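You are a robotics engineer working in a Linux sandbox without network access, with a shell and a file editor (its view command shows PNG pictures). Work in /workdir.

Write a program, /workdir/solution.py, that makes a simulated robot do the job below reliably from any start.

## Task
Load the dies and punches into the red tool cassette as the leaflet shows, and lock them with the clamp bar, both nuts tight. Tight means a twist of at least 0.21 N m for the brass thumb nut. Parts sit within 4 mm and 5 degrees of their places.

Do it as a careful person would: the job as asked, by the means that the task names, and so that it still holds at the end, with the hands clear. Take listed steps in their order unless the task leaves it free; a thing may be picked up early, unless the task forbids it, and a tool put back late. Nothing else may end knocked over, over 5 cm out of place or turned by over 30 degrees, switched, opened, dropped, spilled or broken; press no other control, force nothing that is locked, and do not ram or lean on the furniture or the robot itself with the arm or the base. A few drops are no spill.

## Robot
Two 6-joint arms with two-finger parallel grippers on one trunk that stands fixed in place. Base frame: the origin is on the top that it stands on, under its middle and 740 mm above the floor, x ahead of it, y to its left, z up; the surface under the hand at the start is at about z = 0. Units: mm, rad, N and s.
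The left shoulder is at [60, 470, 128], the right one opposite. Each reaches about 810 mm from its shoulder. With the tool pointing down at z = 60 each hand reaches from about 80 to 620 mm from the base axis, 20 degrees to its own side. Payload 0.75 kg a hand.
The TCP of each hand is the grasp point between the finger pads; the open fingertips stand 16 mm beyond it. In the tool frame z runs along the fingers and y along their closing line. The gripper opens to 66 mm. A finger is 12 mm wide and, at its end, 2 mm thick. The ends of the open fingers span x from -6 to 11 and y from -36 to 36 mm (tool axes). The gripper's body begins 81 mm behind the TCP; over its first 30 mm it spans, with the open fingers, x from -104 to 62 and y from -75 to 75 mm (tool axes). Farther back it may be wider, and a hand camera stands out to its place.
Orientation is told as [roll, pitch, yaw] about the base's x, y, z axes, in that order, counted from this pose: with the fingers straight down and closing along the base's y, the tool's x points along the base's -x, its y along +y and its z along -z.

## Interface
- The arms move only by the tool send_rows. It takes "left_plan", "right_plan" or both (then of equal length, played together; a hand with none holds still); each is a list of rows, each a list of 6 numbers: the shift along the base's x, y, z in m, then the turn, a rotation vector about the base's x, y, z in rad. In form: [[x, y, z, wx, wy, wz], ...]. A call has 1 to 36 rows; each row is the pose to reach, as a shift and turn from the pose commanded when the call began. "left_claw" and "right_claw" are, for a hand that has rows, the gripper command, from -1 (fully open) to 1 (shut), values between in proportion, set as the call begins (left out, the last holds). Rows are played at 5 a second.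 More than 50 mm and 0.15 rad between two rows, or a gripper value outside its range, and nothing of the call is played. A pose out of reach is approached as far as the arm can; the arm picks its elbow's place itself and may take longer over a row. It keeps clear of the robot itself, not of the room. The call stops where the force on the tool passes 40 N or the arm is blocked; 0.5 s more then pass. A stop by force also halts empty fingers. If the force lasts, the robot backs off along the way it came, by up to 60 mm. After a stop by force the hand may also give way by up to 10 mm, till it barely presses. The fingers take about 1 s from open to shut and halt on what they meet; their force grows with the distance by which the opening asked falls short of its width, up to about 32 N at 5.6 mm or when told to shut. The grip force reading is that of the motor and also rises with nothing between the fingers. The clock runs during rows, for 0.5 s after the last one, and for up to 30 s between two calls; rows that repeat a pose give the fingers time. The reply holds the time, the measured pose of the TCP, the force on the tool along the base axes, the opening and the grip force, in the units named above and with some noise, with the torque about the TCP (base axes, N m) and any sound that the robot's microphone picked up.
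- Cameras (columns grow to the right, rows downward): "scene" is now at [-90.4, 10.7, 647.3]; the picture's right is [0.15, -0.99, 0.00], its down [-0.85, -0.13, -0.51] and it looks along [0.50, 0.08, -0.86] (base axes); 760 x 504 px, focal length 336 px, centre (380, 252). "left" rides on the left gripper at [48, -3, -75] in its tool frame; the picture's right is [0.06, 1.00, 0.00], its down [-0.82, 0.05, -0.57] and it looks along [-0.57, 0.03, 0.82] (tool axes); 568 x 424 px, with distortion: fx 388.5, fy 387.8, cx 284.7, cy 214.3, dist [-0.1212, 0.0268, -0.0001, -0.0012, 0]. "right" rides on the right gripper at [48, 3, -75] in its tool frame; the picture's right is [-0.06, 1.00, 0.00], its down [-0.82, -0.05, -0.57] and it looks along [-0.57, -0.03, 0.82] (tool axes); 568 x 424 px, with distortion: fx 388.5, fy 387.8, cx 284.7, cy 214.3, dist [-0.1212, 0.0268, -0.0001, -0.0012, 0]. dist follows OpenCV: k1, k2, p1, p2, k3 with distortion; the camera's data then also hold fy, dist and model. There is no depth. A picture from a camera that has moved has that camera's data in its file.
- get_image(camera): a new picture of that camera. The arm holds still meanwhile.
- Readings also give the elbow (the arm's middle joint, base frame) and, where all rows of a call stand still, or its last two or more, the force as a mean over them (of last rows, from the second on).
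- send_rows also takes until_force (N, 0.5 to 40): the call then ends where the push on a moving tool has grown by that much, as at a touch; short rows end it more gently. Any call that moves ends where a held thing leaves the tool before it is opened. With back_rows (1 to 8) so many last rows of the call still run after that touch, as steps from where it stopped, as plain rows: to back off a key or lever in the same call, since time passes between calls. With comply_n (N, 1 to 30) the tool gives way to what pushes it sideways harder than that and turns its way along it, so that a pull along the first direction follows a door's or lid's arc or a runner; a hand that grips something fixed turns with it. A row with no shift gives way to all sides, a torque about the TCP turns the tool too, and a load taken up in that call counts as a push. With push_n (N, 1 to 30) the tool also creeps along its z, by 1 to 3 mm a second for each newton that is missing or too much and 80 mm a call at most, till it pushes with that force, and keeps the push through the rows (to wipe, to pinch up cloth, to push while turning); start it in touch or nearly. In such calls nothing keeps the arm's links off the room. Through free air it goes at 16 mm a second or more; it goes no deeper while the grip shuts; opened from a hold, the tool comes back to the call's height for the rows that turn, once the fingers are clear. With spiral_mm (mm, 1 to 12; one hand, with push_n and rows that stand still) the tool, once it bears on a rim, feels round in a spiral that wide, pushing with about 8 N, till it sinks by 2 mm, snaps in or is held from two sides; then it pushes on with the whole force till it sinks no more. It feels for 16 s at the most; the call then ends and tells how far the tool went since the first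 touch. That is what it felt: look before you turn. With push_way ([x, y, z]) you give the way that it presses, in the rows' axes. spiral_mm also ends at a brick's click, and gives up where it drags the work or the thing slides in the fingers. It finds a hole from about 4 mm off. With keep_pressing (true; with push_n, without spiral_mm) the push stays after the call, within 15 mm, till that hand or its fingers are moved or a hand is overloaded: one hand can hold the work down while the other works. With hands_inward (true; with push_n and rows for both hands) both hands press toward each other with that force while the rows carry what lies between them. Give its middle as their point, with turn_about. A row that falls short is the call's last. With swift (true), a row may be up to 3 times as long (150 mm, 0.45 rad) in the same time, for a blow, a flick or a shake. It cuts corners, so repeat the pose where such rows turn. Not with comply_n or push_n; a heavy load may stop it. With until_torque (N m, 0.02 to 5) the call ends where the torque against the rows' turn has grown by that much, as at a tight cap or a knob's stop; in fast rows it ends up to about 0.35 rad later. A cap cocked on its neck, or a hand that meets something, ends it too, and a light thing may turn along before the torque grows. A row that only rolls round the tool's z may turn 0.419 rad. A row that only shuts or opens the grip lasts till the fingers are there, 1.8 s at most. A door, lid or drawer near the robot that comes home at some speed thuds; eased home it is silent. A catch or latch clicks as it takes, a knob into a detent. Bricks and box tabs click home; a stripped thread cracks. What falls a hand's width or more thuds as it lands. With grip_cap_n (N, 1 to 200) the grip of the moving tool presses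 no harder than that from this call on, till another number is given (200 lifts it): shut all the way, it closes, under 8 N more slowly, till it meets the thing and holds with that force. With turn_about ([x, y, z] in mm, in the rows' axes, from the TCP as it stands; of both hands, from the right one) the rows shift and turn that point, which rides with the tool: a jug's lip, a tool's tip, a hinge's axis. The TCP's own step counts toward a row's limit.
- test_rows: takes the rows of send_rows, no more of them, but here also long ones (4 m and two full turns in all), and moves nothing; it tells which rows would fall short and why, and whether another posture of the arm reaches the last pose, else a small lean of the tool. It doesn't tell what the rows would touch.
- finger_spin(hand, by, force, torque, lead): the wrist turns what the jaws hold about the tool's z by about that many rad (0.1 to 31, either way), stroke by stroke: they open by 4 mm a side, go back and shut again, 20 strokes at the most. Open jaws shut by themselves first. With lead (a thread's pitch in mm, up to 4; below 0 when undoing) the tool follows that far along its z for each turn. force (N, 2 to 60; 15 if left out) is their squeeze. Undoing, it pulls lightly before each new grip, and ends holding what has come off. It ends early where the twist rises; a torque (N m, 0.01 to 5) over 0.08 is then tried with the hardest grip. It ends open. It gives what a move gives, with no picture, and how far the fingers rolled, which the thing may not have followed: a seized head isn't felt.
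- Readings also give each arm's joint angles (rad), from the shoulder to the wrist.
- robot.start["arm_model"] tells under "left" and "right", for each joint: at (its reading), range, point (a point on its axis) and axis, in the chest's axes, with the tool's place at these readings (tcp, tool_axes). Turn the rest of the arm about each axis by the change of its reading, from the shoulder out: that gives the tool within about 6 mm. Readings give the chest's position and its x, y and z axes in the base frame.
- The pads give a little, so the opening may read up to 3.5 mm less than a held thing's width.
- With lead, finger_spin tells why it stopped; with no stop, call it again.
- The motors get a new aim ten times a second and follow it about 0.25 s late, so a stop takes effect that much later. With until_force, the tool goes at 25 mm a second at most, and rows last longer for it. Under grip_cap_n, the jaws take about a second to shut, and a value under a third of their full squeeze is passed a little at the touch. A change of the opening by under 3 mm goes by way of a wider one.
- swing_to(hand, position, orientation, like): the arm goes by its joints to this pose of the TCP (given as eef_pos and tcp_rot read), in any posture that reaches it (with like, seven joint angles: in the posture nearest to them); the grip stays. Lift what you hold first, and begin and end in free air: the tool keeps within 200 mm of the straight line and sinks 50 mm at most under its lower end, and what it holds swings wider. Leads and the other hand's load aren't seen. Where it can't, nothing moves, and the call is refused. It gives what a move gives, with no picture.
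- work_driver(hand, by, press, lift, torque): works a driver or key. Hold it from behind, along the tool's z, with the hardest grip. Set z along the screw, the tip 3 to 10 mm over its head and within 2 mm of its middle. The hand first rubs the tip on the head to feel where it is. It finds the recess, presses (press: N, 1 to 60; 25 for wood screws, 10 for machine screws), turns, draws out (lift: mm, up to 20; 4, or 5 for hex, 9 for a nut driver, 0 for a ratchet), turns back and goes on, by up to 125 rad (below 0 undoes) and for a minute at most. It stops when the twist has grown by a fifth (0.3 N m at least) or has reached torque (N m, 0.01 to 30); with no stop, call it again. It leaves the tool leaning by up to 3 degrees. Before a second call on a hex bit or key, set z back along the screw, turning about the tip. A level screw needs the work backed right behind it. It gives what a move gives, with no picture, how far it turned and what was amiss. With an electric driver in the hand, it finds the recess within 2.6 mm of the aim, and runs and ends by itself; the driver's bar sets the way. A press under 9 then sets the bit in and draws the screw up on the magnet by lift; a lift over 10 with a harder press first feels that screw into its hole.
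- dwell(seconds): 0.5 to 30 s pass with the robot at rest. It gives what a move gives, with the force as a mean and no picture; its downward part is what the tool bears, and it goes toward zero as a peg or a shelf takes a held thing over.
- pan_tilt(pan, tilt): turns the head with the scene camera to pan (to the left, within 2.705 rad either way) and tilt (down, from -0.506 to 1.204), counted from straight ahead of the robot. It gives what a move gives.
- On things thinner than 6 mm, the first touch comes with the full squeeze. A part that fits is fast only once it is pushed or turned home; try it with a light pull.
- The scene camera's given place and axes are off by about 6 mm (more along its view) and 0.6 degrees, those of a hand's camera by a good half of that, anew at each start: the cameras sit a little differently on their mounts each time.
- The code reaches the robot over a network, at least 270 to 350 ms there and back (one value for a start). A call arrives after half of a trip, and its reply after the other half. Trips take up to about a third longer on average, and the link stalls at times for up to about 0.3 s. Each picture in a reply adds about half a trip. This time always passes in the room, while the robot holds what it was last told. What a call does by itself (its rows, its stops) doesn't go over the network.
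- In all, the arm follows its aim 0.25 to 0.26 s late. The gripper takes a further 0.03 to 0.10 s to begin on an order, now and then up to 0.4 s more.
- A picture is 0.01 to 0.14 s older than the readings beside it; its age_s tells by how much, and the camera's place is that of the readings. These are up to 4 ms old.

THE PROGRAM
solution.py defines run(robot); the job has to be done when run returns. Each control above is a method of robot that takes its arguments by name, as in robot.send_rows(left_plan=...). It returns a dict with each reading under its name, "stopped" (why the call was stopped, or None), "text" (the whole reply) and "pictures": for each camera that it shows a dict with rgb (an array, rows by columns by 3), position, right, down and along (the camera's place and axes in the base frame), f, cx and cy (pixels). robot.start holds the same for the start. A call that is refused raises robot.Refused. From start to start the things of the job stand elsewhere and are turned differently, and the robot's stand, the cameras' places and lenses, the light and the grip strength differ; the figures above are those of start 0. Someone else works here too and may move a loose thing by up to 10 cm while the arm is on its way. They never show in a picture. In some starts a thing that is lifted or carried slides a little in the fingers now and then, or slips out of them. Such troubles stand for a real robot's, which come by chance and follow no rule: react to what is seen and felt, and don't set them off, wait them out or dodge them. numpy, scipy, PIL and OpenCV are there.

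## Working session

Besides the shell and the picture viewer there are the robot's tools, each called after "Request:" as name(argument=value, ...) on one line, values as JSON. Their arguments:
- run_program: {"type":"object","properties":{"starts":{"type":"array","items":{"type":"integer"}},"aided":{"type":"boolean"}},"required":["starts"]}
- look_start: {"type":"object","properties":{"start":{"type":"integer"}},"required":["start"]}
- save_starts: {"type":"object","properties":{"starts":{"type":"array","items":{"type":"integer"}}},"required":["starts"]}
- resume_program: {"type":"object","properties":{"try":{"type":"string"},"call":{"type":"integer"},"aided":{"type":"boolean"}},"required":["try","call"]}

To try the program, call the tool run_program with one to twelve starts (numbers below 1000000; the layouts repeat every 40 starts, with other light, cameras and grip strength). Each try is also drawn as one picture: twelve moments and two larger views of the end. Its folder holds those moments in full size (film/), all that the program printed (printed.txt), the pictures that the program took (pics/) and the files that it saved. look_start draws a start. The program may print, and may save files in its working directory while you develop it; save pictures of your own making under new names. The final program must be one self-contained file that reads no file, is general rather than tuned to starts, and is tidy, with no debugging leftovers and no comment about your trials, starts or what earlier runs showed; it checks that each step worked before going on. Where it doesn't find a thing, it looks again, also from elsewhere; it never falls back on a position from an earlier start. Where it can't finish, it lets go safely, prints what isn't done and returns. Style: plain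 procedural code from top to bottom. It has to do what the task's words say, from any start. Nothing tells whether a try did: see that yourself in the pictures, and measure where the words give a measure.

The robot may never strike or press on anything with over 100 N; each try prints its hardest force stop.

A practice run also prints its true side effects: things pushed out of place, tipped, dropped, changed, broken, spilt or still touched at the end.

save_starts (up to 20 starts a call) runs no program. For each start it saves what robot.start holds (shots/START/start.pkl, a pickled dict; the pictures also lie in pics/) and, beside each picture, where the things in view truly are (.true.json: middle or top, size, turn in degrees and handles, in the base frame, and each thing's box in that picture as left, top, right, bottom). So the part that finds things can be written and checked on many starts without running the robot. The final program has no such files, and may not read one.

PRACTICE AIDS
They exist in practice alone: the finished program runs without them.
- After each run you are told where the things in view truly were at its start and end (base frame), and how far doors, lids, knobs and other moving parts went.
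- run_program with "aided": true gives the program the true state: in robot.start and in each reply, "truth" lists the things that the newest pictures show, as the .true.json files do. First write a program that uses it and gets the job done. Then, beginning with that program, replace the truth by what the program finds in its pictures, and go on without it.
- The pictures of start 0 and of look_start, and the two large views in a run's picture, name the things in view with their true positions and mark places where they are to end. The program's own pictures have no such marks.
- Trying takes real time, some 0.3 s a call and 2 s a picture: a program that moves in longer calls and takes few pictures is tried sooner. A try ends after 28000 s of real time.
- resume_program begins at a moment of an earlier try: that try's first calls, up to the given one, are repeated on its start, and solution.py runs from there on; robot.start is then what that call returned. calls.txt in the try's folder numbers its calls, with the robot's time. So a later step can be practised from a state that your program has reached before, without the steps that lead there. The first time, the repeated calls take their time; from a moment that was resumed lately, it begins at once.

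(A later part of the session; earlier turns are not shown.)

```bash
cd /workdir; cat geo.py; cat ba0.py; cat ba1.py
```

```text
import numpy as np, cv2, pickle
from vis0 import *
from scipy.ndimage import map_coordinates
G0=dict(cL=280,cW=122,cH=25,sY=31.3,sL=142,sW=15.5,sWi=14,sD=15,stY=117.5,colR=12,colH=7.5,stR=4,stH=28,tipR=3,
 stripeA=52.5,stripeB=58,stripeL=120,scX=53,scY=133,scR=4,
 rL=178,rW=143,rH=20,pX=45,pY=45,pL=55,pW=15.5,rsX=64,rsY=81,
 tW=6.5,tH=14,tC=1,fW=18,fH=21.5,bW=13,dH=59,dC=2,vW=6,vD=6,dB0=38,dB1=46,
 p1=45,p2=54,pw=7,p3=73,pH=80.5,ptop=0.7,pB0=36,pB1=44,e0=58,e1=70,eL=12,
 gap=0,bL=270,bWd=35,bH=8,bhY=117.5,bhR=4.7,hL=90,hW=14,hH=94,hT=14,poY=34,poR=5,nR=14.7,nH=17,nB=5,nh=5,nbR=9)
def loop(P): P=np.array(P,float); return np.stack([P,np.roll(P,-1,0)],1)
def rect(x0,x1,y0,y1,z): return loop([(x0,y0,z),(x1,y0,z),(x1,y1,z),(x0,y1,z)])
def circ(x,y,z,r,n=24): a=np.arange(n)*2*np.pi/n; r=r/np.cos(np.pi/n)**.66; return loop(np.c_[x+r*np.cos(a),y+r*np.sin(a),np.full(n,z)])
def boxv(x0,x1,y0,y1,z0,z1): return np.array([(x,y,z) for x in (x0,x1) for y in (y0,y1) for z in (z0,z1)],float)
def boxe(x0,x1,y0,y1,z0,z1,bottom=True):
    return np.concatenate([rect(x0,x1,y0,y1,z1)]+[rect(x0,x1,y0,y1,z0)]*bottom+[np.array([[(x,y,z0),(x,y,z1)] for x in (x0,x1) for y in (y0,y1)],float)])
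def cylv(x,y,z0,z1,r): return np.concatenate([circ(x,y,z,r*.97,12)[:,0] for z in (z0,z1)])
def sides(x,y,z0,z1,r,eye):
    d=np.array([eye[0]-x,eye[1]-y]); n=np.linalg.norm(d); d/=n; c=min(r/n,1); s=np.sqrt(1-c*c); e=np.array([-d[1],d[0]])
    return np.array([[(*(np.array([x,y])+r*(c*d+k*s*e)),z) for z in (z0,z1)] for k in (-1,1)])
def prism(prof,x0,x1): return np.array([(x,y,z) for x in (x0,x1) for y,z in prof],float)
def mirror(half): return list(half)+[(-y,z) for y,z in half[::-1] if y>0]
def shape(kind,g,eye):
    g=type('g',(),g)
    if kind=='cass':
        H=g.cH; E=[boxe(-g.cW/2,g.cW/2,-g.cL/2,g.cL/2,0,H),rect(-g.stripeB,-g.stripeA,-g.stripeL,g.stripeL,H)]
        S=[boxv(-g.cW/2,g.cW/2,-g.cL/2,g.cL/2,0,H)]
        for k in (-1,1):
            E+=[rect(k*g.sY-g.sW/2,k*g.sY+g.sW/2,-g.sL/2,g.sL/2,H),circ(0,k*g.stY,H+g.colH,g.colR),sides(0,k*g.stY,H,H+g.colH,g.colR,eye),sides(0,k*g.stY,H+g.colH,H+g.stH-1,g.stR,eye),circ(0,k*g.stY,H+g.stH,g.tipR,12)]
            E+=[circ(j*g.scX,k*g.scY,H+.3,g.scR,12) for j in (-1,1)]
            S+=[cylv(0,k*g.stY,H,H+g.colH,g.colR),cylv(0,k*g.stY,H,H+g.stH-1,g.stR)]
    elif kind=='rack':
        H=g.rH; E=[boxe(-g.rW/2,g.rW/2,-g.rL/2,g.rL/2,0,H)]; S=[boxv(-g.rW/2,g.rW/2,-g.rL/2,g.rL/2,0,H)]
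        for j in (-1,1):
            for k in (-1,1): E+=[rect(j*g.pX-g.pW/2,j*g.pX+g.pW/2,k*g.pY-g.pL/2,k*g.pY+g.pL/2,H),circ(j*g.rsX,k*g.rsY,H+.3,g.scR,12)]
    elif kind=='bar':
        E=[boxe(-g.bL/2,g.bL/2,-g.bWd/2,g.bWd/2,0,g.bH),boxe(-g.hL/2,g.hL/2,-g.hW/2,g.hW/2,g.hH-g.hT,g.hH)]
        S=[boxv(-g.bL/2,g.bL/2,-g.bWd/2,g.bWd/2,0,g.bH),boxv(-g.hL/2,g.hL/2,-g.hW/2,g.hW/2,g.hH-g.hT,g.hH)]
        for k in (-1,1):
            E+=[circ(k*g.bhY,0,g.bH,g.bhR,12),sides(k*g.poY,0,g.bH,g.hH-g.hT,g.poR,eye)]; S+=[cylv(k*g.poY,0,g.bH,g.hH-g.hT,g.poR)]
    elif kind=='nut':
        E=[circ(0,0,g.nH,g.nR),circ(0,0,g.nB,g.nR),circ(0,0,g.nH,g.nh,12),sides(0,0,g.nB,g.nH,g.nR,eye),sides(0,0,0,g.nB,g.nbR,eye),circ(0,0,0,g.nbR)]; S=[cylv(0,0,g.nB,g.nH,g.nR),cylv(0,0,0,g.nB,g.nbR)]
    else:
        L=float(kind[1:])/2-g.gap/2
        tang=[(g.tW-g.tC,0),(g.tW,g.tC),(g.tW,g.tH)]; fl=[(g.fW,g.tH),(g.fW,g.fH)]
        S=[prism(mirror(tang),-L,L),prism(mirror(fl),-L,L)]
        if kind[0]=='d':
            body=[(g.bW,g.fH),(g.bW,g.dH-g.dC),(g.bW-g.dC,g.dH),(g.vW,g.dH),(0,g.dH-g.vD)]; b=(g.dB0,g.dB1)
            S+=[prism([(k*y,z) for y,z in body+[(0,g.fH)]],-L,L) for k in (-1,1)]+[boxv(-L,L,-5,5,5,g.dH-g.vD)]
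        else:
            body=[(g.bW,g.fH),(g.bW,g.p1),(g.pw,g.p2),(g.pw,g.p3),(g.ptop,g.pH)]; b=(g.pB0,g.pB1)
            S+=[prism(mirror(body[:3]),-L,L),prism(mirror(body[2:]),-L,L),boxv(-L,L,-5,5,5,70)]
        pr=mirror(tang+fl+body); A=np.array([(-L,y,z) for y,z in pr]); B=A*[-1,1,1]; Bl=B
        if kind[0]=='e':
            B[B[:,2]>g.p2+5,0]+=g.eL
            h=[(L,y,z) for y,z in tang+fl+body[:3]]+[(L,g.pw,g.e0),(L+g.eL,g.pw,g.e1),(L+g.eL,g.pw,g.p3),(L+g.eL,g.ptop,g.pH)]
            Bl=np.array(h+[(x,-y,z) for x,y,z in h[::-1]]); S+=[np.array([(x,k*y,z) for x,y,z in h[-4:]+[(L-5,g.pw,g.e0),(L-5,g.ptop,g.pH),(L-5,g.pw,g.p3)] for k in (-1,1)])]
        E=[loop(A),loop(Bl),np.stack([A,B],1)]+[np.array([[(-L,k*g.bW,z),(L,k*g.bW,z)] for k in (-1,1) for z in b])]
    return np.concatenate(E),S
def planes(v): return np.unique(np.round(ConvexHull(v).equations,5),axis=0)
def hidden(P,eye,PL,shrink=0.25):
    out=np.zeros(len(P),bool)
    for pl in PL:
        a=P@pl[:,:3].T+pl[:,3]+shrink; b=pl[:,:3]@eye+pl[:,3]+shrink
        with np.errstate(divide='ignore',invalid='ignore'): t=a/(a-b)
        ent=np.where(a>0,np.where(b>0,9,t),0).max(1); ex=np.where((a<=0)&(b>0),t,1).min(1)
        out|=ent<ex
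    return out
def profiles(V,uv,n,R,step=0.5):
    s=np.arange(-R-1,R+1.01,step); t=np.c_[-n[:,1],n[:,0]]
    acc=0
    for k in (-1.2,0,1.2):
        X=(uv[:,None]+s[None,:,None]*n[:,None]+k*t[:,None]).astype(np.float32)
        acc=acc+cv2.remap(V['g'],X[...,0],X[...,1],cv2.INTER_CUBIC,borderMode=cv2.BORDER_REPLICATE)/3
    d=np.linalg.norm(acc[:,2:]-acc[:,:-2],axis=2)/(2*step)
    return s[1:-1],d
def peaks(V,uv,n,R,K=4):
    s,d=profiles(V,uv,n,R); a,b,c=d[:,:-2],d[:,1:-1],d[:,2:]
    pk=np.where((b>a)&(b>=c),b,0); off=s[1:-1]+(s[1]-s[0])*0.5*(a-c)/np.minimum(a-2*b+c,-1e-6)
    i=np.argsort(-pk,1)[:,:K]; r=np.arange(len(uv))[:,None]
    return np.clip(off[r,i],-R-1,R+1),pk[r,i]
from geo import *
from devlib import *
import sys
from scipy.optimize import least_squares
from scipy.sparse import lil_matrix
np.set_printoptions(precision=2,suppress=True,linewidth=160)
L=pickle.load(open('runs/006_start0/log.pkl','rb'))
Vs=[]
for i,(n,k,o) in enumerate(L):
    if 'clock' in o: last=o
    if n in('get_image','start'):
        for c,P in o['pictures'].items():
            if c=='scene': continue
            V=view(P); V['cam']=c; V['rd']=last; V['i']=i; V['T0']=V['T'].copy(); V['g']=255*(np.clip(V['img'],1,255)/255)**0.7; Vs.append(V)
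for c in ('left','right'):
    mx=np.percentile([V['img'].max(2) for V in Vs if V['cam']==c],92,axis=0)
    m=cv2.morphologyEx((mx<62).astype(np.uint8),cv2.MORPH_OPEN,np.ones((5,5)))
    m=cv2.morphologyEx(m,cv2.MORPH_CLOSE,np.ones((31,31))); m=cv2.dilate(m,np.ones((11,11)))
    for V in Vs:
        if V['cam']==c: V['ok']=cv2.erode((V['ok']&(m==0)).astype(np.uint8),np.ones((5,5)))>0
def part(c,yaw,tilt=0,h=59,dx=0):
    R=Rz(np.radians(yaw))@Rx(np.radians(tilt)); return frame(R,np.array(c)-R@[dx,0,h/2])
Rr=Rz(np.radians(-86))@Ry(np.pi/2)
O=[['cass',flat(289.7,31,0)],['rack',flat(303,327,0)],['rack',flat(298,-265,0)],['bar',flat(409,67,np.radians(-80))],['nut',flat(452,264,0)],['nut',flat(333,-139,0)],
 ['d20',frame(Rr,np.array([323,212,10])-Rr@[0,0,29.5])],['d30',part([145,205,29.5],171)],['d40',part([211,476,17],12,-98)],['d50',part([345,485,17],-14,-98)],
 ['p25',part([127,-145,40],12,0,80)],['p35',part([452,-343,40],-121,0,80)],['e40',part([423,-149,40],-160,0,80,6)],['e40',part([469,-227,40],-63,0,80,6)]]
g=dict(G0)
def samples(V,g,O,sp=4):
    eye=V['T'][:3,3]; PL=[]; out=[]
    sh=[shape(k,g,put(inv(T),eye)) for k,T in O]
    for (E,S),(k,T) in zip(sh,O): PL+=[planes(put(T,s)) for s in S]
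    for oi,((E,S),(k,T)) in enumerate(zip(sh,O)):
        W=put(T,E); z=((W-eye)@V['T'][:3,2]).min(1); U=proj(V,W); ln=np.linalg.norm(U[:,1]-U[:,0],axis=1)
        n=np.where((z>20)&(ln>1.5),np.clip(np.round(ln/sp),1,100),0).astype(int)
        e=np.repeat(np.arange(len(E)),n)
        if not len(e): continue
        t=np.concatenate([(np.arange(m)+.5)/m for m in n if m]); P=W[e,0]+t[:,None]*(W[e,1]-W[e,0]); uv=proj(V,P)
        d=(U[e,1]-U[e,0])/ln[e,None]; nn=np.c_[-d[:,1],d[:,0]]
        ok=(uv[:,0]>0)&(uv[:,0]<619)&(uv[:,1]>0)&(uv[:,1]<459); ij=np.clip(uv.round().astype(int),0,[619,459]); ok&=V['ok'][ij[:,1],ij[:,0]]
        ok[ok]=~hidden(P[ok],eye,PL)
        if ok.sum()>5: out.append(dict(o=oi,e=e[ok],t=t[ok],uv=uv[ok],n=nn[ok],P=P[ok]))
    return out
def draw(V,g,O,s=1):
    im=cv2.resize(np.clip(V['g'],0,255).astype(np.uint8),None,fx=s,fy=s,interpolation=cv2.INTER_CUBIC)
    for S in samples(V,g,O):
        for u in S['uv']: im[int(round((u[1]+.5)*s-.5)),int(round((u[0]+.5)*s-.5))]=(0,255,0)
    return im
def coarse(V,R=36):
    S=samples(V,g,O); uv=np.concatenate([s['uv'] for s in S]); n=np.concatenate([s['n'] for s in S]); P=np.concatenate([s['P'] for s in S])
    b=cv2.GaussianBlur(V['g'],(0,0),1.2); gx=cv2.Sobel(b,cv2.CV_32F,1,0)/8; gy=cv2.Sobel(b,cv2.CV_32F,0,1)/8
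    maps=[]
    for a in np.arange(8)*np.pi/8:
        al=np.linalg.norm(gx*np.cos(a)+gy*np.sin(a),axis=2); ac=np.linalg.norm(-gx*np.sin(a)+gy*np.cos(a),axis=2)
        r=np.maximum(al-1.5*ac,0); r=r/(r+3)*V['ok']; maps.append(cv2.GaussianBlur(cv2.dilate(r.astype(np.float32),np.ones((3,3))),(0,0),1))
    maps=np.array(maps); k=np.round(np.arctan2(n[:,1],n[:,0])/(np.pi/8)).astype(int)%8
    best=(-1,)
    for roll in np.radians([0,1.5,3,4.5]):
      for dz in (-8,0,8):
        for a in np.arange(-R,R+1,3)/388:
            for c in np.arange(-R,R+1,3)/388:
                T=V['T']@twist([0,0,dz,a,c,roll]); ij=np.clip(proj(V,P[::2],T).round().astype(int),0,[619,459])
                sc=maps[k[::2],ij[:,1],ij[:,0]].mean()
                if sc>best[0]: best=(sc,T,(a,c,roll,dz))
    V['T']=best[1]; return best[0],np.degrees(best[2][:3]),best[2][3]
if __name__=='__main__':
    for V in Vs: print(V['i'],coarse(V))
    pickle.dump([V['T'] for V in Vs],open('ba_T.pkl','wb'))
    from PIL import Image
    from crop import sheet
    sheet([Image.fromarray(draw(Vs[i],g,O)) for i in (2,5,8,10,14,16,23,26,32)],'pics/a.png',1860)
from ba0 import *
for V,T in zip(Vs,pickle.load(open('ba_T.pkl','rb'))): V['T']=T
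keys=[k for k in g if k not in ('sWi','sD')]
gs={k:2. for k in keys}; gs.update(bL=0.01,gap=.3,ptop=.3,tC=.3)
O0=[T.copy() for k,T in O]
USE={}
def step(R,sig,free_g=True):
    nv=len(Vs); no=len(O); N=6*nv+6*no+len(keys); H=np.zeros((N,N)); b=np.zeros(N); st=[]
    for vi,V in enumerate(Vs):
        eye=V['T'][:3,3]; cnt=0; ss=0; tot=0
        for S in samples(V,g,O):
            k,T=O[S['o']]; P=S['P']; n=S['n']
            off,pk=peaks(V,S['uv'],n,R); w=pk/(pk+3)*np.exp(-off**2/(2*sig*sig))*(pk>1); W=w.sum(1); r=(w*off).sum(1)/np.maximum(W,1e-9); wt=W/(W+0.1)*np.minimum(pk.max(1)/6,1)
            Q=(P-eye)@V['T'][:3,:3]; D=np.c_[n,-(n*Q[:,:2]).sum(1)/Q[:,2]]*V['f']/Q[:,2:]@V['T'][:3,:3].T
            Jc=-np.c_[D,np.cross(P-eye,D)]; Jo=np.c_[D,np.cross(P-T[:3,3],D)]
            e0=put(inv(T),eye); E=shape(k,g,e0)[0]
            if k not in USE: USE[k]=[j for j,a in enumerate(keys) if np.abs(shape(k,{**g,a:g[a]+.01},e0)[0]-E).max()>1e-6]
            Jg=[]
            for j in USE[k]:
                dE=(shape(k,{**g,keys[j]:g[keys[j]]+.01},e0)[0]-E)/.01; dP=dE[S['e'],0]*(1-S['t'][:,None])+dE[S['e'],1]*S['t'][:,None]
                Jg.append((dP@T[:3,:3].T*D).sum(1))
            J=np.c_[Jc,Jo,np.array(Jg).T]; ix=np.r_[6*vi+np.arange(6),6*nv+6*S['o']+np.arange(6),6*nv+6*no+np.array(USE[k])]
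            wt=wt/(sig*sig*4); H[np.ix_(ix,ix)]+=J.T@(J*wt[:,None]); b[ix]+=J.T@(r*wt); cnt+=wt.sum(); ss+=(wt*r*r).sum(); tot+=len(r)/(sig*sig*4)
        st.append((np.sqrt(ss/cnt),cnt/tot))
        d=np.r_[V['T0'][:3,3]-eye,Rot.from_matrix(V['T0'][:3,:3]@V['T'][:3,:3].T).as_rotvec()]; p=1/np.array([8,8,8,.06,.06,.06])**2; i=6*vi+np.arange(6); H[i,i]+=p; b[i]+=p*d
    for oi,(k,T) in enumerate(O):
        i=6*nv+6*oi+np.arange(6); s=np.array([5,5,1e-3,1e-5,1e-5,.05]) if oi<3 else np.array([.5,.5,1e-3,1e-5,1e-5,.01])
        if oi==6: s=np.array([3,3,1e-3,1e-5,1e-5,.1])
        if oi in(8,9): s=np.array([1,1,1,.02,.02,.01])
        d=np.r_[O0[oi][:3,3]-T[:3,3],Rot.from_matrix(O0[oi][:3,:3]@T[:3,:3].T).as_rotvec()]; H[i,i]+=1/s**2; b[i]+=d/s**2
    for j,a in enumerate(keys):
        i=6*nv+6*no+j; s=gs[a] if free_g else 1e-3; H[i,i]+=1/s**2; b[i]+=(G0[a]-g[a])/s**2
    x=np.linalg.solve(H,b)*1.3
    for vi,V in enumerate(Vs): d=x[6*vi:][:6]; V['T']=frame(rv(d[3:])@V['T'][:3,:3],V['T'][:3,3]+d[:3])
    for oi in range(no): d=x[6*nv+6*oi:][:6]; T=O[oi][1]; O[oi][1]=frame(rv(d[3:])@T[:3,:3],T[:3,3]+d[:3])
    for j,a in enumerate(keys): g[a]+=x[6*nv+6*no+j]
    return np.array(st),np.sqrt(np.diag(np.linalg.inv(H)))
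if __name__=='__main__':
    for R,sig,fg in [(14,6,0)]*4+[(10,4,0)]*3+[(10,4,1)]*4+[(7,2.5,1)]*6+[(5,1.5,1)]*6+[(3,.9,1)]*8+[(3,.6,1)]*6:
        st,sd=step(R,sig,fg)
    print(st.T)
    print({k:round(float(g[k]),2) for k in keys})
    for k,T in O: print(k,T[:3,3],Rot.from_matrix(T[:3,:3]).as_euler('xyz',degrees=True))
    pickle.dump(([V['T'] for V in Vs],g,O,sd),open('ba_1.pkl','wb'))
    from PIL import Image
    from crop import sheet
    sheet([Image.fromarray(draw(Vs[i],g,O)) for i in (2,5,8,14,16,23,28,31,33)],'pics/a.png',1860)
```

```bash
cd /workdir; cat arm2.py grip1.py fr2.py crop.py surv0.py; cat solution.py; cat runs/016_start0/printed.txt | head -60; python3 -c "
import pickle
T,g,O,sd=pickle.load(open('ba_1.pkl','rb'))
print({k:round(float(v),2) for k,v in g.items()})"
```

```text
from ba0 import *
Ts,g,O,sd=pickle.load(open('ba_1.pkl','rb'))
F=np.diag([-1.,-1,1])
def chain(h,q):
    m=-1 if h=='left' else 1
    p=np.array([60,-470*m,128.]); out=[]
    R=Rz(m*q[0]); out.append((p,np.array([0,0,m*1.]))); out.append((p,R[:,1])); R=R@Ry(q[1]); p=p+R@[59.55,0,300]; out.append((p,R[:,1]))
    R=R@Ry(q[2]); p=p+R@[0,0,300]; out.append((p,m*R[:,2])); R=R@Rz(m*q[3]); out.append((p,R[:,1])); R=R@Ry(q[4]); out.append((p,m*R[:,2])); R=R@Rz(m*q[5])
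    return out,frame(R,p+R@[0,0,200])
def grav(h,q):
    J,T=chain(h,q); w=J[4][0]; e=J[2][0]; s=J[1][0]
    ms=[(0.8,s+(e-s)*.7,2),(0.32,e+(w-e)*.35,3),(0.41,e+(w-e)*.85,4),(0.95,put(T,np.array([-10,0,-100.])),6)]
    return np.array([sum(m*9.81*np.cross(c-J[j][0],[0,0,-1])@J[j][1]/1000 for m,c,n in ms if n>j) for j in range(6)])
def Jq(o,h): return q_of(o,h)
for h in ('left','right'):
    M=frame(cam_R(h)@F,CAM_P[h]); D=[]
    for V,T,s in zip(Vs,Ts,sd[:6*len(Vs)].reshape(-1,6)):
        if V['cam']!=h: continue
        A=V['T0']@inv(M); q=ik(h,A[:3,3],A[:3,:3]); q2=ik(h,*pose(V['rd'],h))
        prev=[o for n,k,o in L[:V['i']] if 'clock' in o]; dq=Jq(V['rd'],h)-Jq(prev[-2],h) if len(prev)>1 else np.zeros(6)
        D.append((q,q2,Jq(V['rd'],h),T,s,np.tanh(dq/.02)))
    for name,use,src in (('ob',[0,5],0),('ob',[0,5],1),('ob',[0,5],2),('ofb',[0,1,5],0),('all',[0,1,5],1)):
        def res(x,raw=False):
            x=x.reshape(7,6); k=np.array([i in use for i in range(6)])[:,None]*x[:6]; out=[]
            for d in D:
                q=d[src]; T,s,dr=d[3:]; tau=grav(h,q)
                P=twist(k[5]*[100,100,100,.1,.1,.1])@chain(h,q+k[0]+k[1]*tau*[.1,.1,.1,1,1,1]+k[2]*dr+k[3]*np.tanh(tau/.05)+k[4]*(q-[1,0,1.7,0,1.2,0]))[1]@M@twist(x[6]*[100,100,100,.3,.3,.3])
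                e=np.r_[T[:3,3]-P[:3,3],np.degrees(Rot.from_matrix(T[:3,:3]@P[:3,:3].T).as_rotvec())]
                out.append(e if raw else e/np.r_[[max(s[:3].max(),.3)]*3,[max(np.degrees(s[3:].max()),.1)]*3])
            return np.array(out) if raw else np.r_[np.ravel(out),x.ravel()/.03]
        r=least_squares(res,np.zeros(42),loss='cauchy'); e=res(r.x,True); x=r.x.reshape(7,6)
        print(h,name,src,round(r.cost),np.sqrt((e**2).mean(0)))
        if name=='all' and h=='left': print(e)
        if name in('all','ob') and src==1 or (name=='off+flex' and src==1): print(np.degrees(x[:2]),x[5]*100,x[6]*[100,100,100,17,17,17])
from grip0 import *
from scipy.optimize import least_squares
np.set_printoptions(precision=2,suppress=True,linewidth=170)
def fing(x,o):
    ax,az,bx,bz,fx,fy,dx,dy,o0,th=x
    out=[]
    for k in (-1,1):
        A=(ax,k*(o/2+o0),az); B=(bx,k*(o/2+o0),bz); B2=(bx,k*(o/2+o0+th),bz)
        out+=[(A,(fx,k*(o/2+fy),-35)),(A,B),(B2,(dx,k*(o/2+dy),-10))]
    return np.array(out)
t=[np.linspace(.03,.97,40),np.linspace(.2,.8,6),np.linspace(.05,.97,30)]*2
e=np.concatenate([np.full(len(a),i) for i,a in enumerate(t)]); t=np.concatenate(t)
def pts(V,x,m):
    E=fing(x,V['o']); T=frame(cam_R(V['cam'])@F,CAM_P[V['cam']]+m[:3])@twist(np.r_[0,0,0,m[3:]/57.3]); U=proj(V,E,T); d=U[e,1]-U[e,0]; d/=np.linalg.norm(d,axis=1)[:,None]
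    return proj(V,E[e,0]+t[:,None]*(E[e,1]-E[e,0]),T),np.c_[-d[:,1],d[:,0]]
def meas(V,x,m,R,sig):
    uv,n=pts(V,x,m); off,pk=peaks(V,uv,n,R); w=pk**2/(pk**2+16)*np.exp(-off**2/(2*sig*sig)); W=w.sum(1)
    ij=np.clip(uv.round().astype(int),0,[619,459]); ok=V['ok'][ij[:,1],ij[:,0]]
    return uv+n*((w*off).sum(1)/np.maximum(W,1e-9))[:,None],n,np.sqrt(W/(W+.1))*ok
def prep(V): V['g']=255*(np.clip(V['img'],1,255)/255)**0.7
S=Vs[4:9]
for V in S: prep(V); V['o']=V['rd']['left_opening']
x0=np.array([-5,16,4,16,-26,3.5,14,11,0,1.]); x=x0.copy(); m=np.zeros(6)
def tri(a,b,oa,ob):
    r=least_squares(lambda p:np.r_[[proj(S[0],np.array([p[0]+0,k*(o/2+p[1])+p[3],p[2]]),frame(cam_R('left')@F,CAM_P['left']))-((np.array(u)+.5)/1.25-.5) for o,us in ((oa,a),(ob,b)) for k,u in zip((1,-1),us)]].ravel(),[0,0,16,0]); return r.x,r.fun
print(tri([(262,380),(578,398)],[(362,387),(474,393)],66.2,23))
print(tri([(269,341),(569,354)],[(366,345),(470,352)],66.2,23))
print(tri([(237,309),(612,328)],[(351,313),(496,321)],66.2,23))
b,_=tri([(262,380),(578,398)],[(362,387),(474,393)],66.2,23); a,_=tri([(269,341),(569,354)],[(366,345),(470,352)],66.2,23)
x[:4]=a[0],a[2],b[0],b[2]; m[1]=-b[3]
for R,sig in [(25,12)]*5+[(12,5)]*4+[(6,2)]*4+[(3,1)]*4:
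    Ms=[meas(V,x,m,R,sig) for V in S]
    def res(p): return np.r_[np.concatenate([((pts(V,p[:10],np.r_[0,p[10],0,p[11:]])[0]-M[0])*M[1]).sum(1)*M[2] for V,M in zip(S,Ms)]),(p[:10]-x0)/20,p[11:]/.3]
    r=least_squares(res,np.r_[x,m[1],m[3:]]); x=r.x[:10]; m=np.r_[0,r.x[10],0,r.x[11:]]
print(x,m,np.sqrt((r.fun**2).mean()))
ims=[]
def dr(V,x,m):
    im=np.clip(V['g'],0,255).astype(np.uint8)
    for u in pts(V,x,m)[0]: cv2.circle(im,tuple(u.round().astype(int).tolist()),1,(0,255,0),-1)
    return Image.fromarray(im[:340])
ims=[dr(S[0],x,m),dr(S[3],x,m)]
out={'left':[],'right':[]}
for s in range(40):
    o=pickle.load(open(f'shots/{s}/start.pkl','rb'))
    for c in out:
        V=view(o['pictures'][c]); prep(V); V['cam']=c; V['o']=66.; best=None
        for d in ([0,0,0],[3,0,-3],[-3,0,3],[3,0,3],[-3,0,-3]):
            mm=np.r_[d,0,0,0.]
            for R,sig in [(25,12)]*3+[(12,5)]*2+[(6,2)]*2+[(3,1)]*2:
                M=meas(V,x,mm,R,sig); mm=least_squares(lambda p:np.r_[((pts(V,x,p)[0]-M[0])*M[1]).sum(1)*M[2],p[3:]/.15],mm,max_nfev=2).x
            if best is None or M[2].mean()>best[0]: best=(M[2].mean(),mm)
        out[c].append(np.r_[best[1],best[0]])
        if s in(1,2): ims.append(dr(V,x,best[1]))
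for c in out: A=np.array(out[c]); print(c,A[:4],np.median(A,0),A.std(0),A[:,6].min())
sheet(ims,'pics/a.png',1860)
import pickle,numpy as np
from devlib import *
np.set_printoptions(precision=1,suppress=True,linewidth=160)
def chain(h,q):
    m=-1 if h=='left' else 1
    p0=np.array([60,-470*m,128.]); R1=Rz(m*q[0]); R2=R1@Ry(q[1]); p2=p0+R2@[59.55,0,300]; R3=R2@Ry(q[2]); p4=p2+R3@[0,0,300]; R4=R3@Rz(m*q[3]); R5=R4@Ry(q[4]); R6=R5@Rz(m*q[5])
    return [p0,p0,p2,p4,p4,p4],[m*R1[:,2],R2[:,1],R3[:,1],m*R3[:,2],R5[:,1],m*R6[:,2]],R6
def lever(h,q):
    P,A,R=chain(h,q); w=P[3]; g=np.array([0,0,-1.])
    def tq(c,upto): return np.array([np.cross(c-P[j],g)@A[j] if j<upto else 0 for j in range(6)])/1000
    return tq(P[0]+(P[2]-P[0])*.7,2)*0.8+tq((P[2]+w)/2,3)*0.9+tq(w+R@[-10,0,75],6)*0.9, tq(w+R[:,2]*200,6)
rows=[]
for s in (0,5,7,21,26,39):
    L=pickle.load(open(f'runs/014_start{s}/log.pkl','rb')); prev=None
    for n,k,o in L:
        if 'qc' not in o: continue
        h='left' if 'left_plan' in k else 'right'
        if prev is not None and not (s==5 and h=='left'):
            q=ik(h,*pose(o,h)); d=o['qc'][h]-prev[h]; rows.append((s,h=='left',*q,*(1000*(o['qc'][h]-q)),*d,*lever(h,q)[0]))
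        prev=o['qc']
A=np.array(rows); pickle.dump(A,open('fr2.pkl','wb'))
if __name__=='__main__':
    from crop import plot,sheet
    ims=[]
    for j in range(6):
        big=np.abs(A[:,14+j])>0.068; sm=np.abs(A[:,14+j])<0.072; S=[]
        for sg in(1,-1):
            for s,c in zip((0,5,7,21,26,39),('red','green','blue','orange','magenta','black')):
                for small in(0,1):
                    m=big&(np.sign(A[:,14+j])==sg)&(A[:,0]==s)&(sm==small); S.append((A[m,20+j] if j in(1,2,3,4) else A[m,2+j],A[m,8+j],c,1+small))
        ims.append(plot(S,str(j)))
    sheet(ims,'pics/a.png',1440)
from PIL import Image, ImageDraw
def crop(f,b,s=4,g=0.55,rot=True):
    im=Image.open(f).convert('RGB')
    if rot: im=im.rotate(180)
    im=im.crop(b); return im.resize((im.width*s,im.height*s),Image.BICUBIC).point(lambda v:int(255*(v/255)**g))
def sheet(ims,out,W=1700):
    x=y=h=0; pos=[]
    for im in ims:
        if x+im.width>W: x=0;y+=h;h=0
        pos.append((x,y)); x+=im.width; h=max(h,im.height)
    S=Image.new('RGB',(W,y+h))
    for im,p in zip(ims,pos): S.paste(im,p)
    S.save(out)
def plot(series,title='',W=480,H=330):
    import numpy as np
    im=Image.new('RGB',(W,H),'white'); d=ImageDraw.Draw(im); X=np.concatenate([s[0] for s in series]); Y=np.concatenate([s[1] for s in series])
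    x0,x1,y0,y1=X.min(),X.max()+1e-9,Y.min(),Y.max()+1e-9
    f=lambda x,y:(40+(x-x0)/(x1-x0)*(W-50),H-20-(y-y0)/(y1-y0)*(H-35))
    for t in np.linspace(0,1,5):
        x,y=x0+t*(x1-x0),y0+t*(y1-y0); d.line([f(x,y0),f(x,y1)],fill='#ddd'); d.line([f(x0,y),f(x1,y)],fill='#ddd'); d.text((f(x,y0)[0]-15,H-15),f'{x:.3g}',fill='black'); d.text((2,f(x0,y)[1]-5),f'{y:.3g}',fill='black')
    for s in series:
        for x,y in zip(s[0],s[1]): u,v=f(x,y); r=s[3] if len(s)>3 else 2; d.ellipse([u-r,v-r,u+r,v+r],fill=s[2])
    d.text((W//2,2),title,fill='black'); return im
from devlib import *
from vis0 import *
import pickle,json
F=np.diag([-1.,-1,1])
L=pickle.load(open('runs/006_start0/log.pkl','rb'))
ims=[view(o['pictures']['left']) for n,k,o in L if n=='get_image' and 'left' in o['pictures']]
mx=np.percentile([V['img'].max(2) for V in ims],92,axis=0)
m=cv2.morphologyEx((mx<62).astype(np.uint8),cv2.MORPH_OPEN,np.ones((5,5))); m=cv2.morphologyEx(m,cv2.MORPH_CLOSE,np.ones((31,31))); m=cv2.dilate(m,np.ones((25,25)))
ok=cv2.erode((ims[0]['ok']&(m==0)).astype(np.uint8),np.ones((15,15)))>0
P=[]
for s in range(40):
    for t in json.load(open(f'shots/{s}/pics/000_scene.true.json'))['things']:
        if any(k in t['name'] for k in('die','punch','nut','bar')): P.append(t['centre'])
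P=np.array(P); print(P.min(0),P.max(0))
g=np.array([(x,y,20) for x in range(10,540,25) for y in range(-10,590,25) if np.hypot(x-60,y-470)>130 and np.hypot(x,y)>80],float)
rng=np.random.default_rng(0); C=[]
hand=np.array([(x,y,z) for x in(-120,62) for y in(-75,75) for z in(-75,-140)]+[(0,0,16),(0,0,-260)],float)
while len(C)<4000:
    v=(rng.integers(12,40)*10,rng.integers(8,55)*10,rng.integers(20,29)*10,rng.integers(-17,12)*10,rng.choice([-20,-10,0,10,20,30]))
    R=ori(v[3],v[4]); q=ik('left',v[:3],R)
    if q is None or not reachable('left',v[:3],R) or q[2]<0.8 or q[4]<0.7 or q[4]>1.95 or abs(q[5])>2.2 or q[2]>2.5: continue
    H=put(frame(R,v[:3]),hand)
    if H[:,0].max()>440 or np.hypot(H[:,0],H[:,1]).min()<130 or H[:,2].min()<190 or np.hypot(v[0]-60,v[1]-470)<190: continue
    T=frame(R,v[:3])@frame(cam_R('left')@F,CAM_P['left']); V=dict(T=T,f=388,c=np.array([310,230]))
    uv=proj(V,g).round().astype(int); d=g-T[:3,3]; r=np.linalg.norm(d,axis=1)
    vis=(uv[:,0]>0)&(uv[:,0]<620)&(uv[:,1]>0)&(uv[:,1]<460)&(r<520)
    vis[vis]=ok[uv[vis,1],uv[vis,0]]
    C.append((v,q,vis*np.minimum(1,400/r)**2,d/r[:,None]))
def score(S):
    W=np.array([C[i][2] for i in S]); D=np.array([C[i][3] for i in S])
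    pair=np.einsum('ig,jg,ijg->ijg',W,W,np.minimum(1,np.linalg.norm(D[:,None]-D[None],axis=3)/0.5)).max((0,1))
    Q=np.array([C[i][1] for i in S])
    return (W.max(0)+pair+0.3*np.minimum(W.sum(0),3)/3).mean()+0.1*np.minimum(Q.std(0)/[.5,.4,.4,.35,.35,1],1).sum()/2,W,pair
S=list(rng.integers(0,4000,8)); best=score(S)[0]
for it in range(14000):
    S2=list(S); S2[it%8]=rng.integers(4000); s=score(S2)[0]
    if s>best: S,best=S2,s
s,W,pair=score(S); print(s,(W.max(0)>0).mean(),(pair>0.3).mean())
for i in sorted(S,key=lambda i:C[i][1][5]): print(tuple(int(x) for x in C[i][0]),np.round(C[i][1],2))
print(g[pair<0.3][:,:2].astype(int).tolist())
import sys, os
sys.path.insert(0,'/workdir')
from dev2 import *
def run(robot):
    D=D3(robot); h='right'; t0=time.time(); qc=ik(h,*pose(robot.start,h))
    def nut(tag):
        o=D.last; print(tag,o['clock'],np.round(true(o,'right')[:3,3],1),[(t['centre'][2],t['yaw']) for t in o['truth'] if 'nut' in t['name'] and t['centre'][0]<400],'q6',np.round(q_of(o,'right')[5],3),'lag',np.round(1000*(qc-ik(h,*pose(o,h)))[5]),o['right_ft_torque'][2],o['right_opening'],o['right_grip_force'],o['stopped'],[l for l in o['text'].split('\n') if 'sound' in l or 'heard' in l])
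    def jm(dq,n,**k):
        nonlocal qc
        P=[fk(h,qc+dq*i/n) for i in range(n+1)]
        rows=[list(map(float,np.r_[(p-P[0][0])/1000,Rot.from_matrix(R@P[0][1].T).as_rotvec()])) for p,R in P[1:]]
        o=D.call('send_rows',right_plan=rows,**k); qc=ik(h,*pose(o,h)) if o['stopped'] else qc+dq
    e=np.eye(6)[5]
    def claw(c,**k): D.call('send_rows',right_plan=[[0]*6],right_claw=c,**k)
    claw(1,grip_cap_n=16); nut('cap')
    for i in range(4):
        for j in range(4):
            jm(e*1.2,4); nut('fwd')
        if abs(D.last['right_ft_torque'][2])>0.25: break
        claw(1-37/33); jm(-4.8*e,13); claw(1)
    for j in range(3): jm(e*0.03,1); nut('slip')
    claw(1-37/33); nut('open'); jm(-2*e,6); claw(1,grip_cap_n=200); nut('hard')
    for j in range(8): jm(e*0.02,1); nut('hard')
    for j in range(3): jm(e*0.3,2); nut('hard')
    D.look('left'); D.look(h); print(time.time()-t0)
cap 173.1 [287.7 -88.3  64.6] [(50.0, 161.0)] q6 -2.567 lag 8.0 -0.02 29.1 16.3 None []
fwd 175.2 [288.2 -83.6  64.2] [(50.0, 91.0)] q6 -1.367 lag 7.0 0.07 29.6 15.8 None []
fwd 177.1 [291.2 -86.1  65.7] [(50.0, 22.0)] q6 -0.166 lag 7.0 0.13 28.7 12.5 None []
fwd 178.7 [290.2 -86.   67.1] [(50.0, -43.0)] q6 1.018 lag 23.0 0.05 29.2 17.1 None []
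fwd 180.4 [291.1 -84.6  66.2] [(49.0, -113.0)] q6 2.206 lag 34.0 0.13 29.2 18.1 None []
fwd 190.5 [314.5 -94.6  62.9] [(49.0, -110.0)] q6 -1.136 lag -8.0 0.01 0.2 25.1 None []
fwd 192.2 [313.7 -94.1  64. ] [(49.0, -110.0)] q6 0.061 lag -5.0 0.08 0.2 24.7 None []
fwd 194.1 [315.  -94.1  64.7] [(49.0, -101.0)] q6 1.25 lag 6.0 0.11 0.2 25.0 None []
fwd 195.8 [314.5 -93.6  59.5] [(49.0, -93.0)] q6 2.44 lag 17.0 0.04 0.2 24.8 None []
fwd 205.8 [314.9 -99.3  53.2] [(49.0, 50.0)] q6 -1.134 lag -9.0 0.02 0.1 0.0 None []
fwd 207.6 [314.2 -94.6  63.2] [(49.0, 50.0)] q6 0.059 lag -3.0 0.07 0.1 0.0 None []
fwd 209.2 [314.8 -95.5  63.1] [(49.0, 50.0)] q6 1.248 lag 8.0 0.08 0.1 0.0 None []
fwd 210.9 [315.3 -93.9  59.7] [(49.0, 50.0)] q6 2.442 lag 14.0 0.05 0.1 0.0 None []
fwd 220.5 [324.3 -71.5  65.3] [(49.0, 48.0)] q6 0.77 lag -11.0 0.02 0.0 13.9 None []
fwd 222.2 [323.4 -70.8  68.1] [(49.0, 48.0)] q6 1.969 lag -14.0 0.06 0.0 13.6 None []
fwd 224.0 [324.3 -70.7  67.7] [(49.0, 48.0)] q6 3.058 lag 99.0 0.06 0.0 14.1 None []
fwd 225.1 [324.3 -70.9  67.8] [(49.0, 48.0)] q6 3.06 lag 1297.0 0.06 0.0 14.0 None []
slip 234.0 [326.8 -72.3  61.5] [(49.0, 48.0)] q6 -1.721 lag 1308.0 0.01 0.0 12.7 None []
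slip 235.1 [326.8 -72.3  61.6] [(49.0, 48.0)] q6 -1.689 lag 1306.0 0.06 0.0 12.5 None []
slip 236.2 [326.3 -73.   61. ] [(49.0, 48.0)] q6 -1.656 lag 1303.0 0.02 0.0 12.9 None []
open 238.9 [326.3 -73.1  60.8] [(49.0, 48.0)] q6 -1.656 lag 1303.0 -0.06 37.2 0.0 None []
hard 242.3 [325.  -73.6  66.1] [(49.0, 48.0)] q6 -3.061 lag 707.0 -0.03 0.0 25.1 None []
hard 243.3 [324.6 -73.   66.1] [(49.0, 48.0)] q6 -3.049 lag 715.0 0.08 0.0 25.1 None []
hard 244.4 [324.8 -73.   66.2] [(49.0, 48.0)] q6 -3.019 lag 706.0 -0.01 0.0 24.9 None []
hard 245.5 [325.  -72.5  68.2] [(49.0, 48.0)] q6 -3.005 lag 712.0 0.08 0.0 24.6 None []
hard 246.7 [325.3 -71.2  68. ] [(49.0, 48.0)] q6 -2.985 lag 710.0 0.03 0.0 25.1 None []
hard 247.8 [325.3 -71.2  67.8] [(49.0, 48.0)] q6 -2.964 lag 709.0 0.05 0.0 24.4 None []
hard 248.8 [325.3 -71.1  67.7] [(49.0, 48.0)] q6 -2.944 lag 711.0 0.06 0.0 25.3 None []
hard 249.9 [325.3 -71.1  67.6] [(49.0, 48.0)] q6 -2.925 lag 711.0 0.04 0.0 24.8 None []
hard 251.1 [325.3 -71.1  67.5] [(49.0, 48.0)] q6 -2.908 lag 714.0 0.03 0.0 24.1 None []
hard 252.3 [325.2 -70.6  66.4] [(49.0, 48.0)] q6 -2.608 lag 715.0 0.08 0.0 24.7 None []
hard 253.6 [324.6 -70.7  64.2] [(49.0, 48.0)] q6 -2.307 lag 716.0 0.08 0.0 24.9 None []
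hard 255.1 [324.1 -71.3  62. ] [(49.0, 48.0)] q6 -2.007 lag 714.0 0.06 0.0 25.1 None []
55.184284925460815
{'cL': 283.46, 'cW': 123.39, 'cH': 23.55, 'sY': 31.91, 'sL': 141.36, 'sW': 13.79, 'sWi': 14.0, 'sD': 15.0, 'stY': 118.07, 'colR': 11.86, 'colH': 7.96, 'stR': 2.49, 'stH': 28.07, 'tipR': 4.01, 'stripeA': 53.99, 'stripeB': 59.15, 'stripeL': 119.84, 'scX': 52.86, 'scY': 133.04, 'scR': 2.53, 'rL': 175.74, 'rW': 143.68, 'rH': 19.31, 'pX': 44.89, 'pY': 45.04, 'pL': 55.94, 'pW': 15.15, 'rsX': 64.65, 'rsY': 81.51, 'tW': 6.45, 'tH': 13.86, 'tC': 1.42, 'fW': 17.85, 'fH': 21.8, 'bW': 12.97, 'dH': 58.82, 'dC': 1.83, 'vW': 5.96, 'vD': 6.9, 'dB0': 34.98, 'dB1': 42.88, 'p1': 43.11, 'p2': 53.74, 'pw': 6.9, 'p3': 73.65, 'pH': 80.47, 'ptop': 0.88, 'pB0': 34.53, 'pB1': 43.07, 'e0': 57.93, 'e1': 71.43, 'eL': 11.74, 'gap': 0.69, 'bL': 270.0, 'bWd': 35.12, 'bH': 7.5, 'bhY': 118.03, 'bhR': 4.7, 'hL': 88.35, 'hW': 15.33, 'hH': 91.97, 'hT': 12.68, 'poY': 34.03, 'poR': 4.91, 'nR': 14.85, 'nH': 16.66, 'nB': 5.75, 'nh': 5.06, 'nbR': 8.87}
```

View /workdir/start0/pics/000_scene.png

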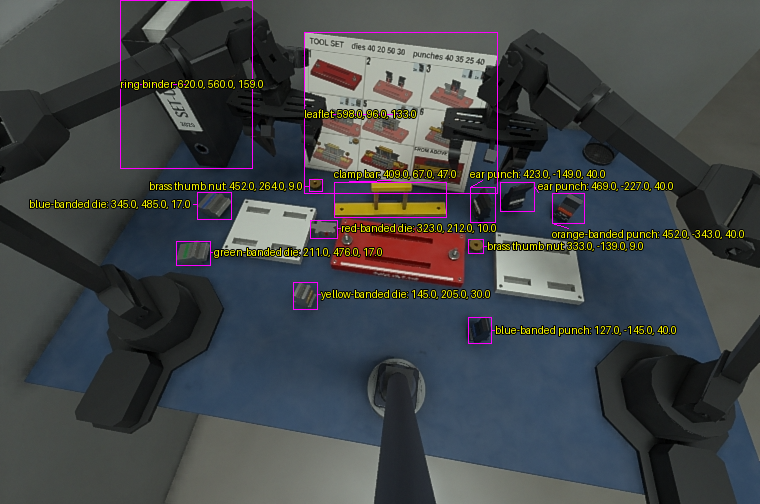

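View /workdir/runs/016_start0/film.png

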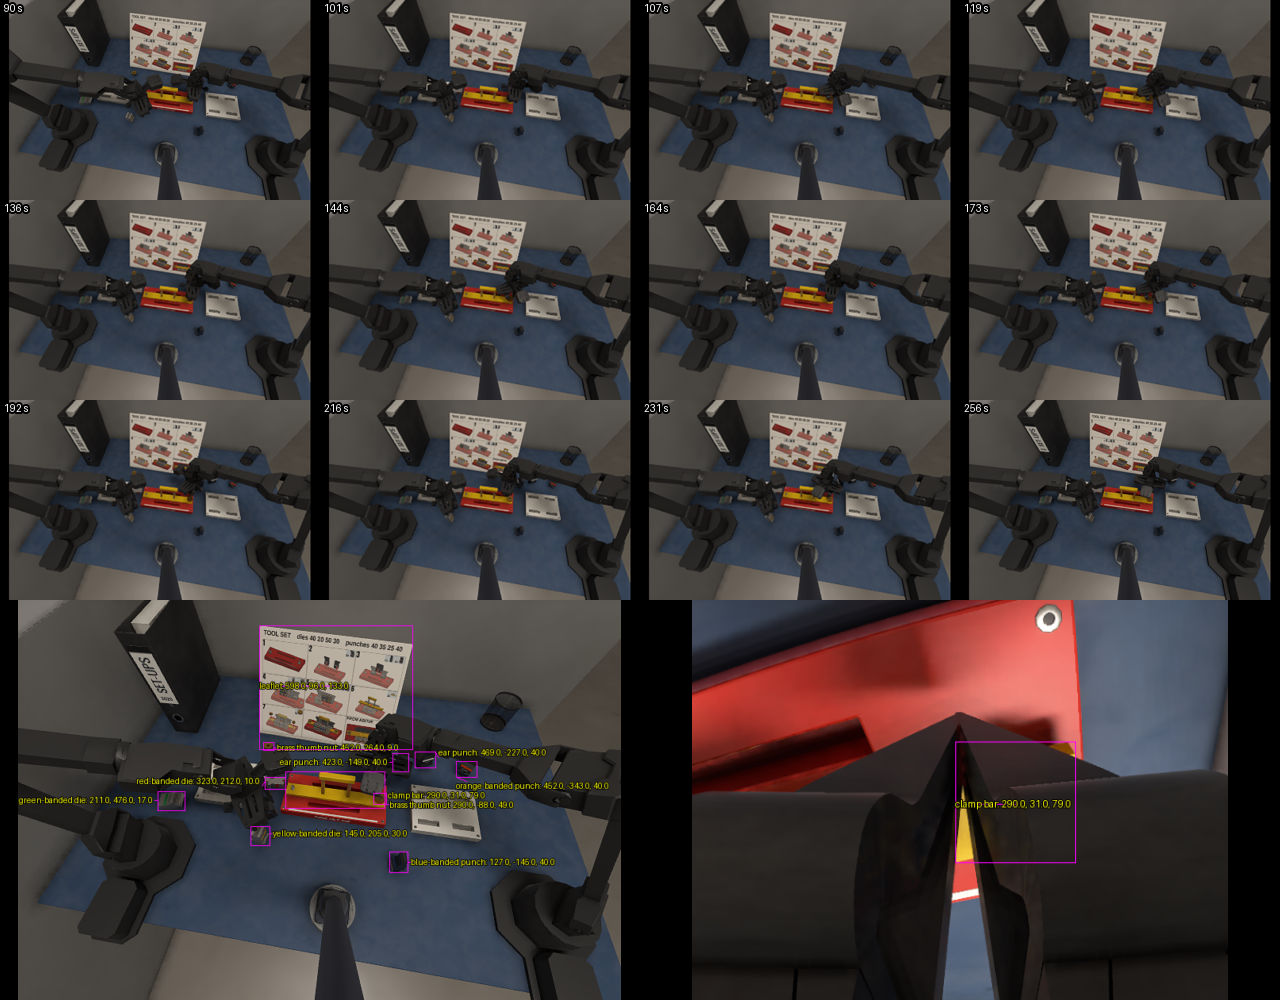

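```bash
cd /workdir; sed -n 80,112p runs/016_start0/calls.txt | cut -c1-260; ls runs/016_start0; cat runs/013_start0/printed.txt | cut -c1-220 | tail -40
```

```text
80 164.4 s send_rows
81 167.9 s send_rows
82 169.0 s send_rows
83 170.3 s send_rows
84 171.5 s send_rows
85 173.1 s send_rows
86 175.2 s send_rows
87 177.1 s send_rows
88 178.7 s send_rows
89 180.4 s send_rows
90 182.6 s send_rows
91 186.3 s send_rows
92 188.8 s send_rows
93 190.5 s send_rows
94 192.2 s send_rows
95 194.1 s send_rows
96 195.8 s send_rows
97 198.3 s send_rows
98 201.9 s send_rows
99 204.2 s send_rows
100 205.8 s send_rows
101 207.6 s send_rows
102 209.2 s send_rows
103 210.9 s send_rows
104 213.3 s send_rows
105 216.1 s send_rows
106 218.8 s send_rows
107 220.5 s send_rows
108 222.2 s send_rows
109 224.0 s send_rows
110 225.1 s send_rows
111 227.2 s send_rows
112 230.6 s send_rows
calls.txt
film
film.png
log.pkl
pics
printed.txt
solution.py
1 94.0 left [169.8 159.4 144.7] lag [-0.2 -0.6 -5.2] None [3.2, -12.8, 1.8] 32.4 0.1 []
   -> [170 160 150] err [-0.2 -0.6 -5.3] [ 0.6  0.2 -0.4]
2 95.7 right [290.4 -87.8  70.2] lag [ 0.8 -0.1 -0.1] None [2.0, 3.5, 8.4] 28.2 32.0 []
set 95.7 [290.4 -87.8  70.2] [([290.0, -88.0, 56.0], 48.0, 0)] -0.565 0.0 8.4 28.2 32.0 None []
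fwd 98.7 [290.  -88.3  69.4] [([290.0, -88.0, 56.0], -134.0, 0)] 2.588 0.11 3.5 28.2 32.0 None []
   back 105.3 [289.5 -88.5  67.5] [([290.0, -88.0, 56.0], -134.0, 0)] -2.59 -0.09 -1.2 37.2 0.1 None []
fwd 110.5 [290.4 -88.   66.5] [([290.0, -88.0, 54.0], -74.0, 0)] 2.573 0.04 6.9 28.5 32.1 None []
   back 117.3 [288.5 -89.7  59.9] [([290.0, -88.0, 54.0], -74.0, 0)] -2.592 0.02 -6.8 37.3 0.0 None []
fwd 122.1 [290.8 -88.1  66.4] [([290.0, -88.0, 53.0], -15.0, 0)] 2.559 0.13 2.6 28.5 31.9 None []
   back 128.8 [289.2 -89.6  60.8] [([290.0, -88.0, 53.0], -15.0, 0)] -2.599 0.02 -7.9 37.6 0.1 None []
fwd 135.8 [291.2 -85.9  70.8] [([290.0, -88.0, 52.0], 45.0, 0)] 2.557 0.0 2.2 28.3 31.8 None []
   back 142.5 [290.4 -87.7  68.2] [([290.0, -88.0, 52.0], 45.0, 0)] -2.611 -0.03 2.5 37.6 0.0 None []
fwd 148.7 [291.2 -86.   70. ] [([290.0, -88.0, 51.0], 104.0, 0)] 2.571 0.09 7.9 28.4 32.0 None []
   back 155.5 [289.4 -87.9  66.2] [([290.0, -88.0, 51.0], 104.0, 0)] -2.599 -0.01 3.0 37.5 0.1 None []
fwd 162.3 [291.5 -86.4  66.8] [([290.0, -88.0, 50.0], 163.0, 0)] 2.583 0.04 10.4 28.8 32.2 None []
   back 169.0 [289.5 -88.8  61. ] [([290.0, -88.0, 50.0], 165.0, 0)] -2.602 -0.03 4.2 36.7 0.0 None []
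fwd 171.5 [287.6 -88.3  64.6] [([290.0, -88.0, 50.0], 160.0, 0)] -2.56 -0.02 0.5 28.8 32.1 stopped in row 2 (right hand): the torque grew by the amount asked; the commanded pose is now the measured one []
tight 172.6 [287.6 -88.3  64.6] [([290.0, -88.0, 50.0], 160.0, 0)] -2.555 0.08 11.0 28.8 32.5 None []
tight 173.6 [287.6 -88.3  64.6] [([290.0, -88.0, 50.0], 159.0, 0)] -2.536 0.06 5.5 28.8 32.2 None []
tight 174.8 [287.6 -88.2  64.6] [([290.0, -88.0, 50.0], 158.0, 0)] -2.517 0.11 4.7 28.8 32.3 None []
tight 175.9 [287.5 -88.1  64.5] [([290.0, -88.0, 50.0], 157.0, 0)] -2.498 0.13 2.6 28.8 31.7 None []
tight 176.9 [287.5 -88.1  64.5] [([290.0, -88.0, 50.0], 156.0, 0)] -2.478 0.07 3.9 28.8 32.2 None []
tight 178.0 [287.5 -88.   64.5] [([290.0, -88.0, 50.0], 154.0, 0)] -2.459 0.08 1.9 28.8 31.8 None []
83.69533061981201
```

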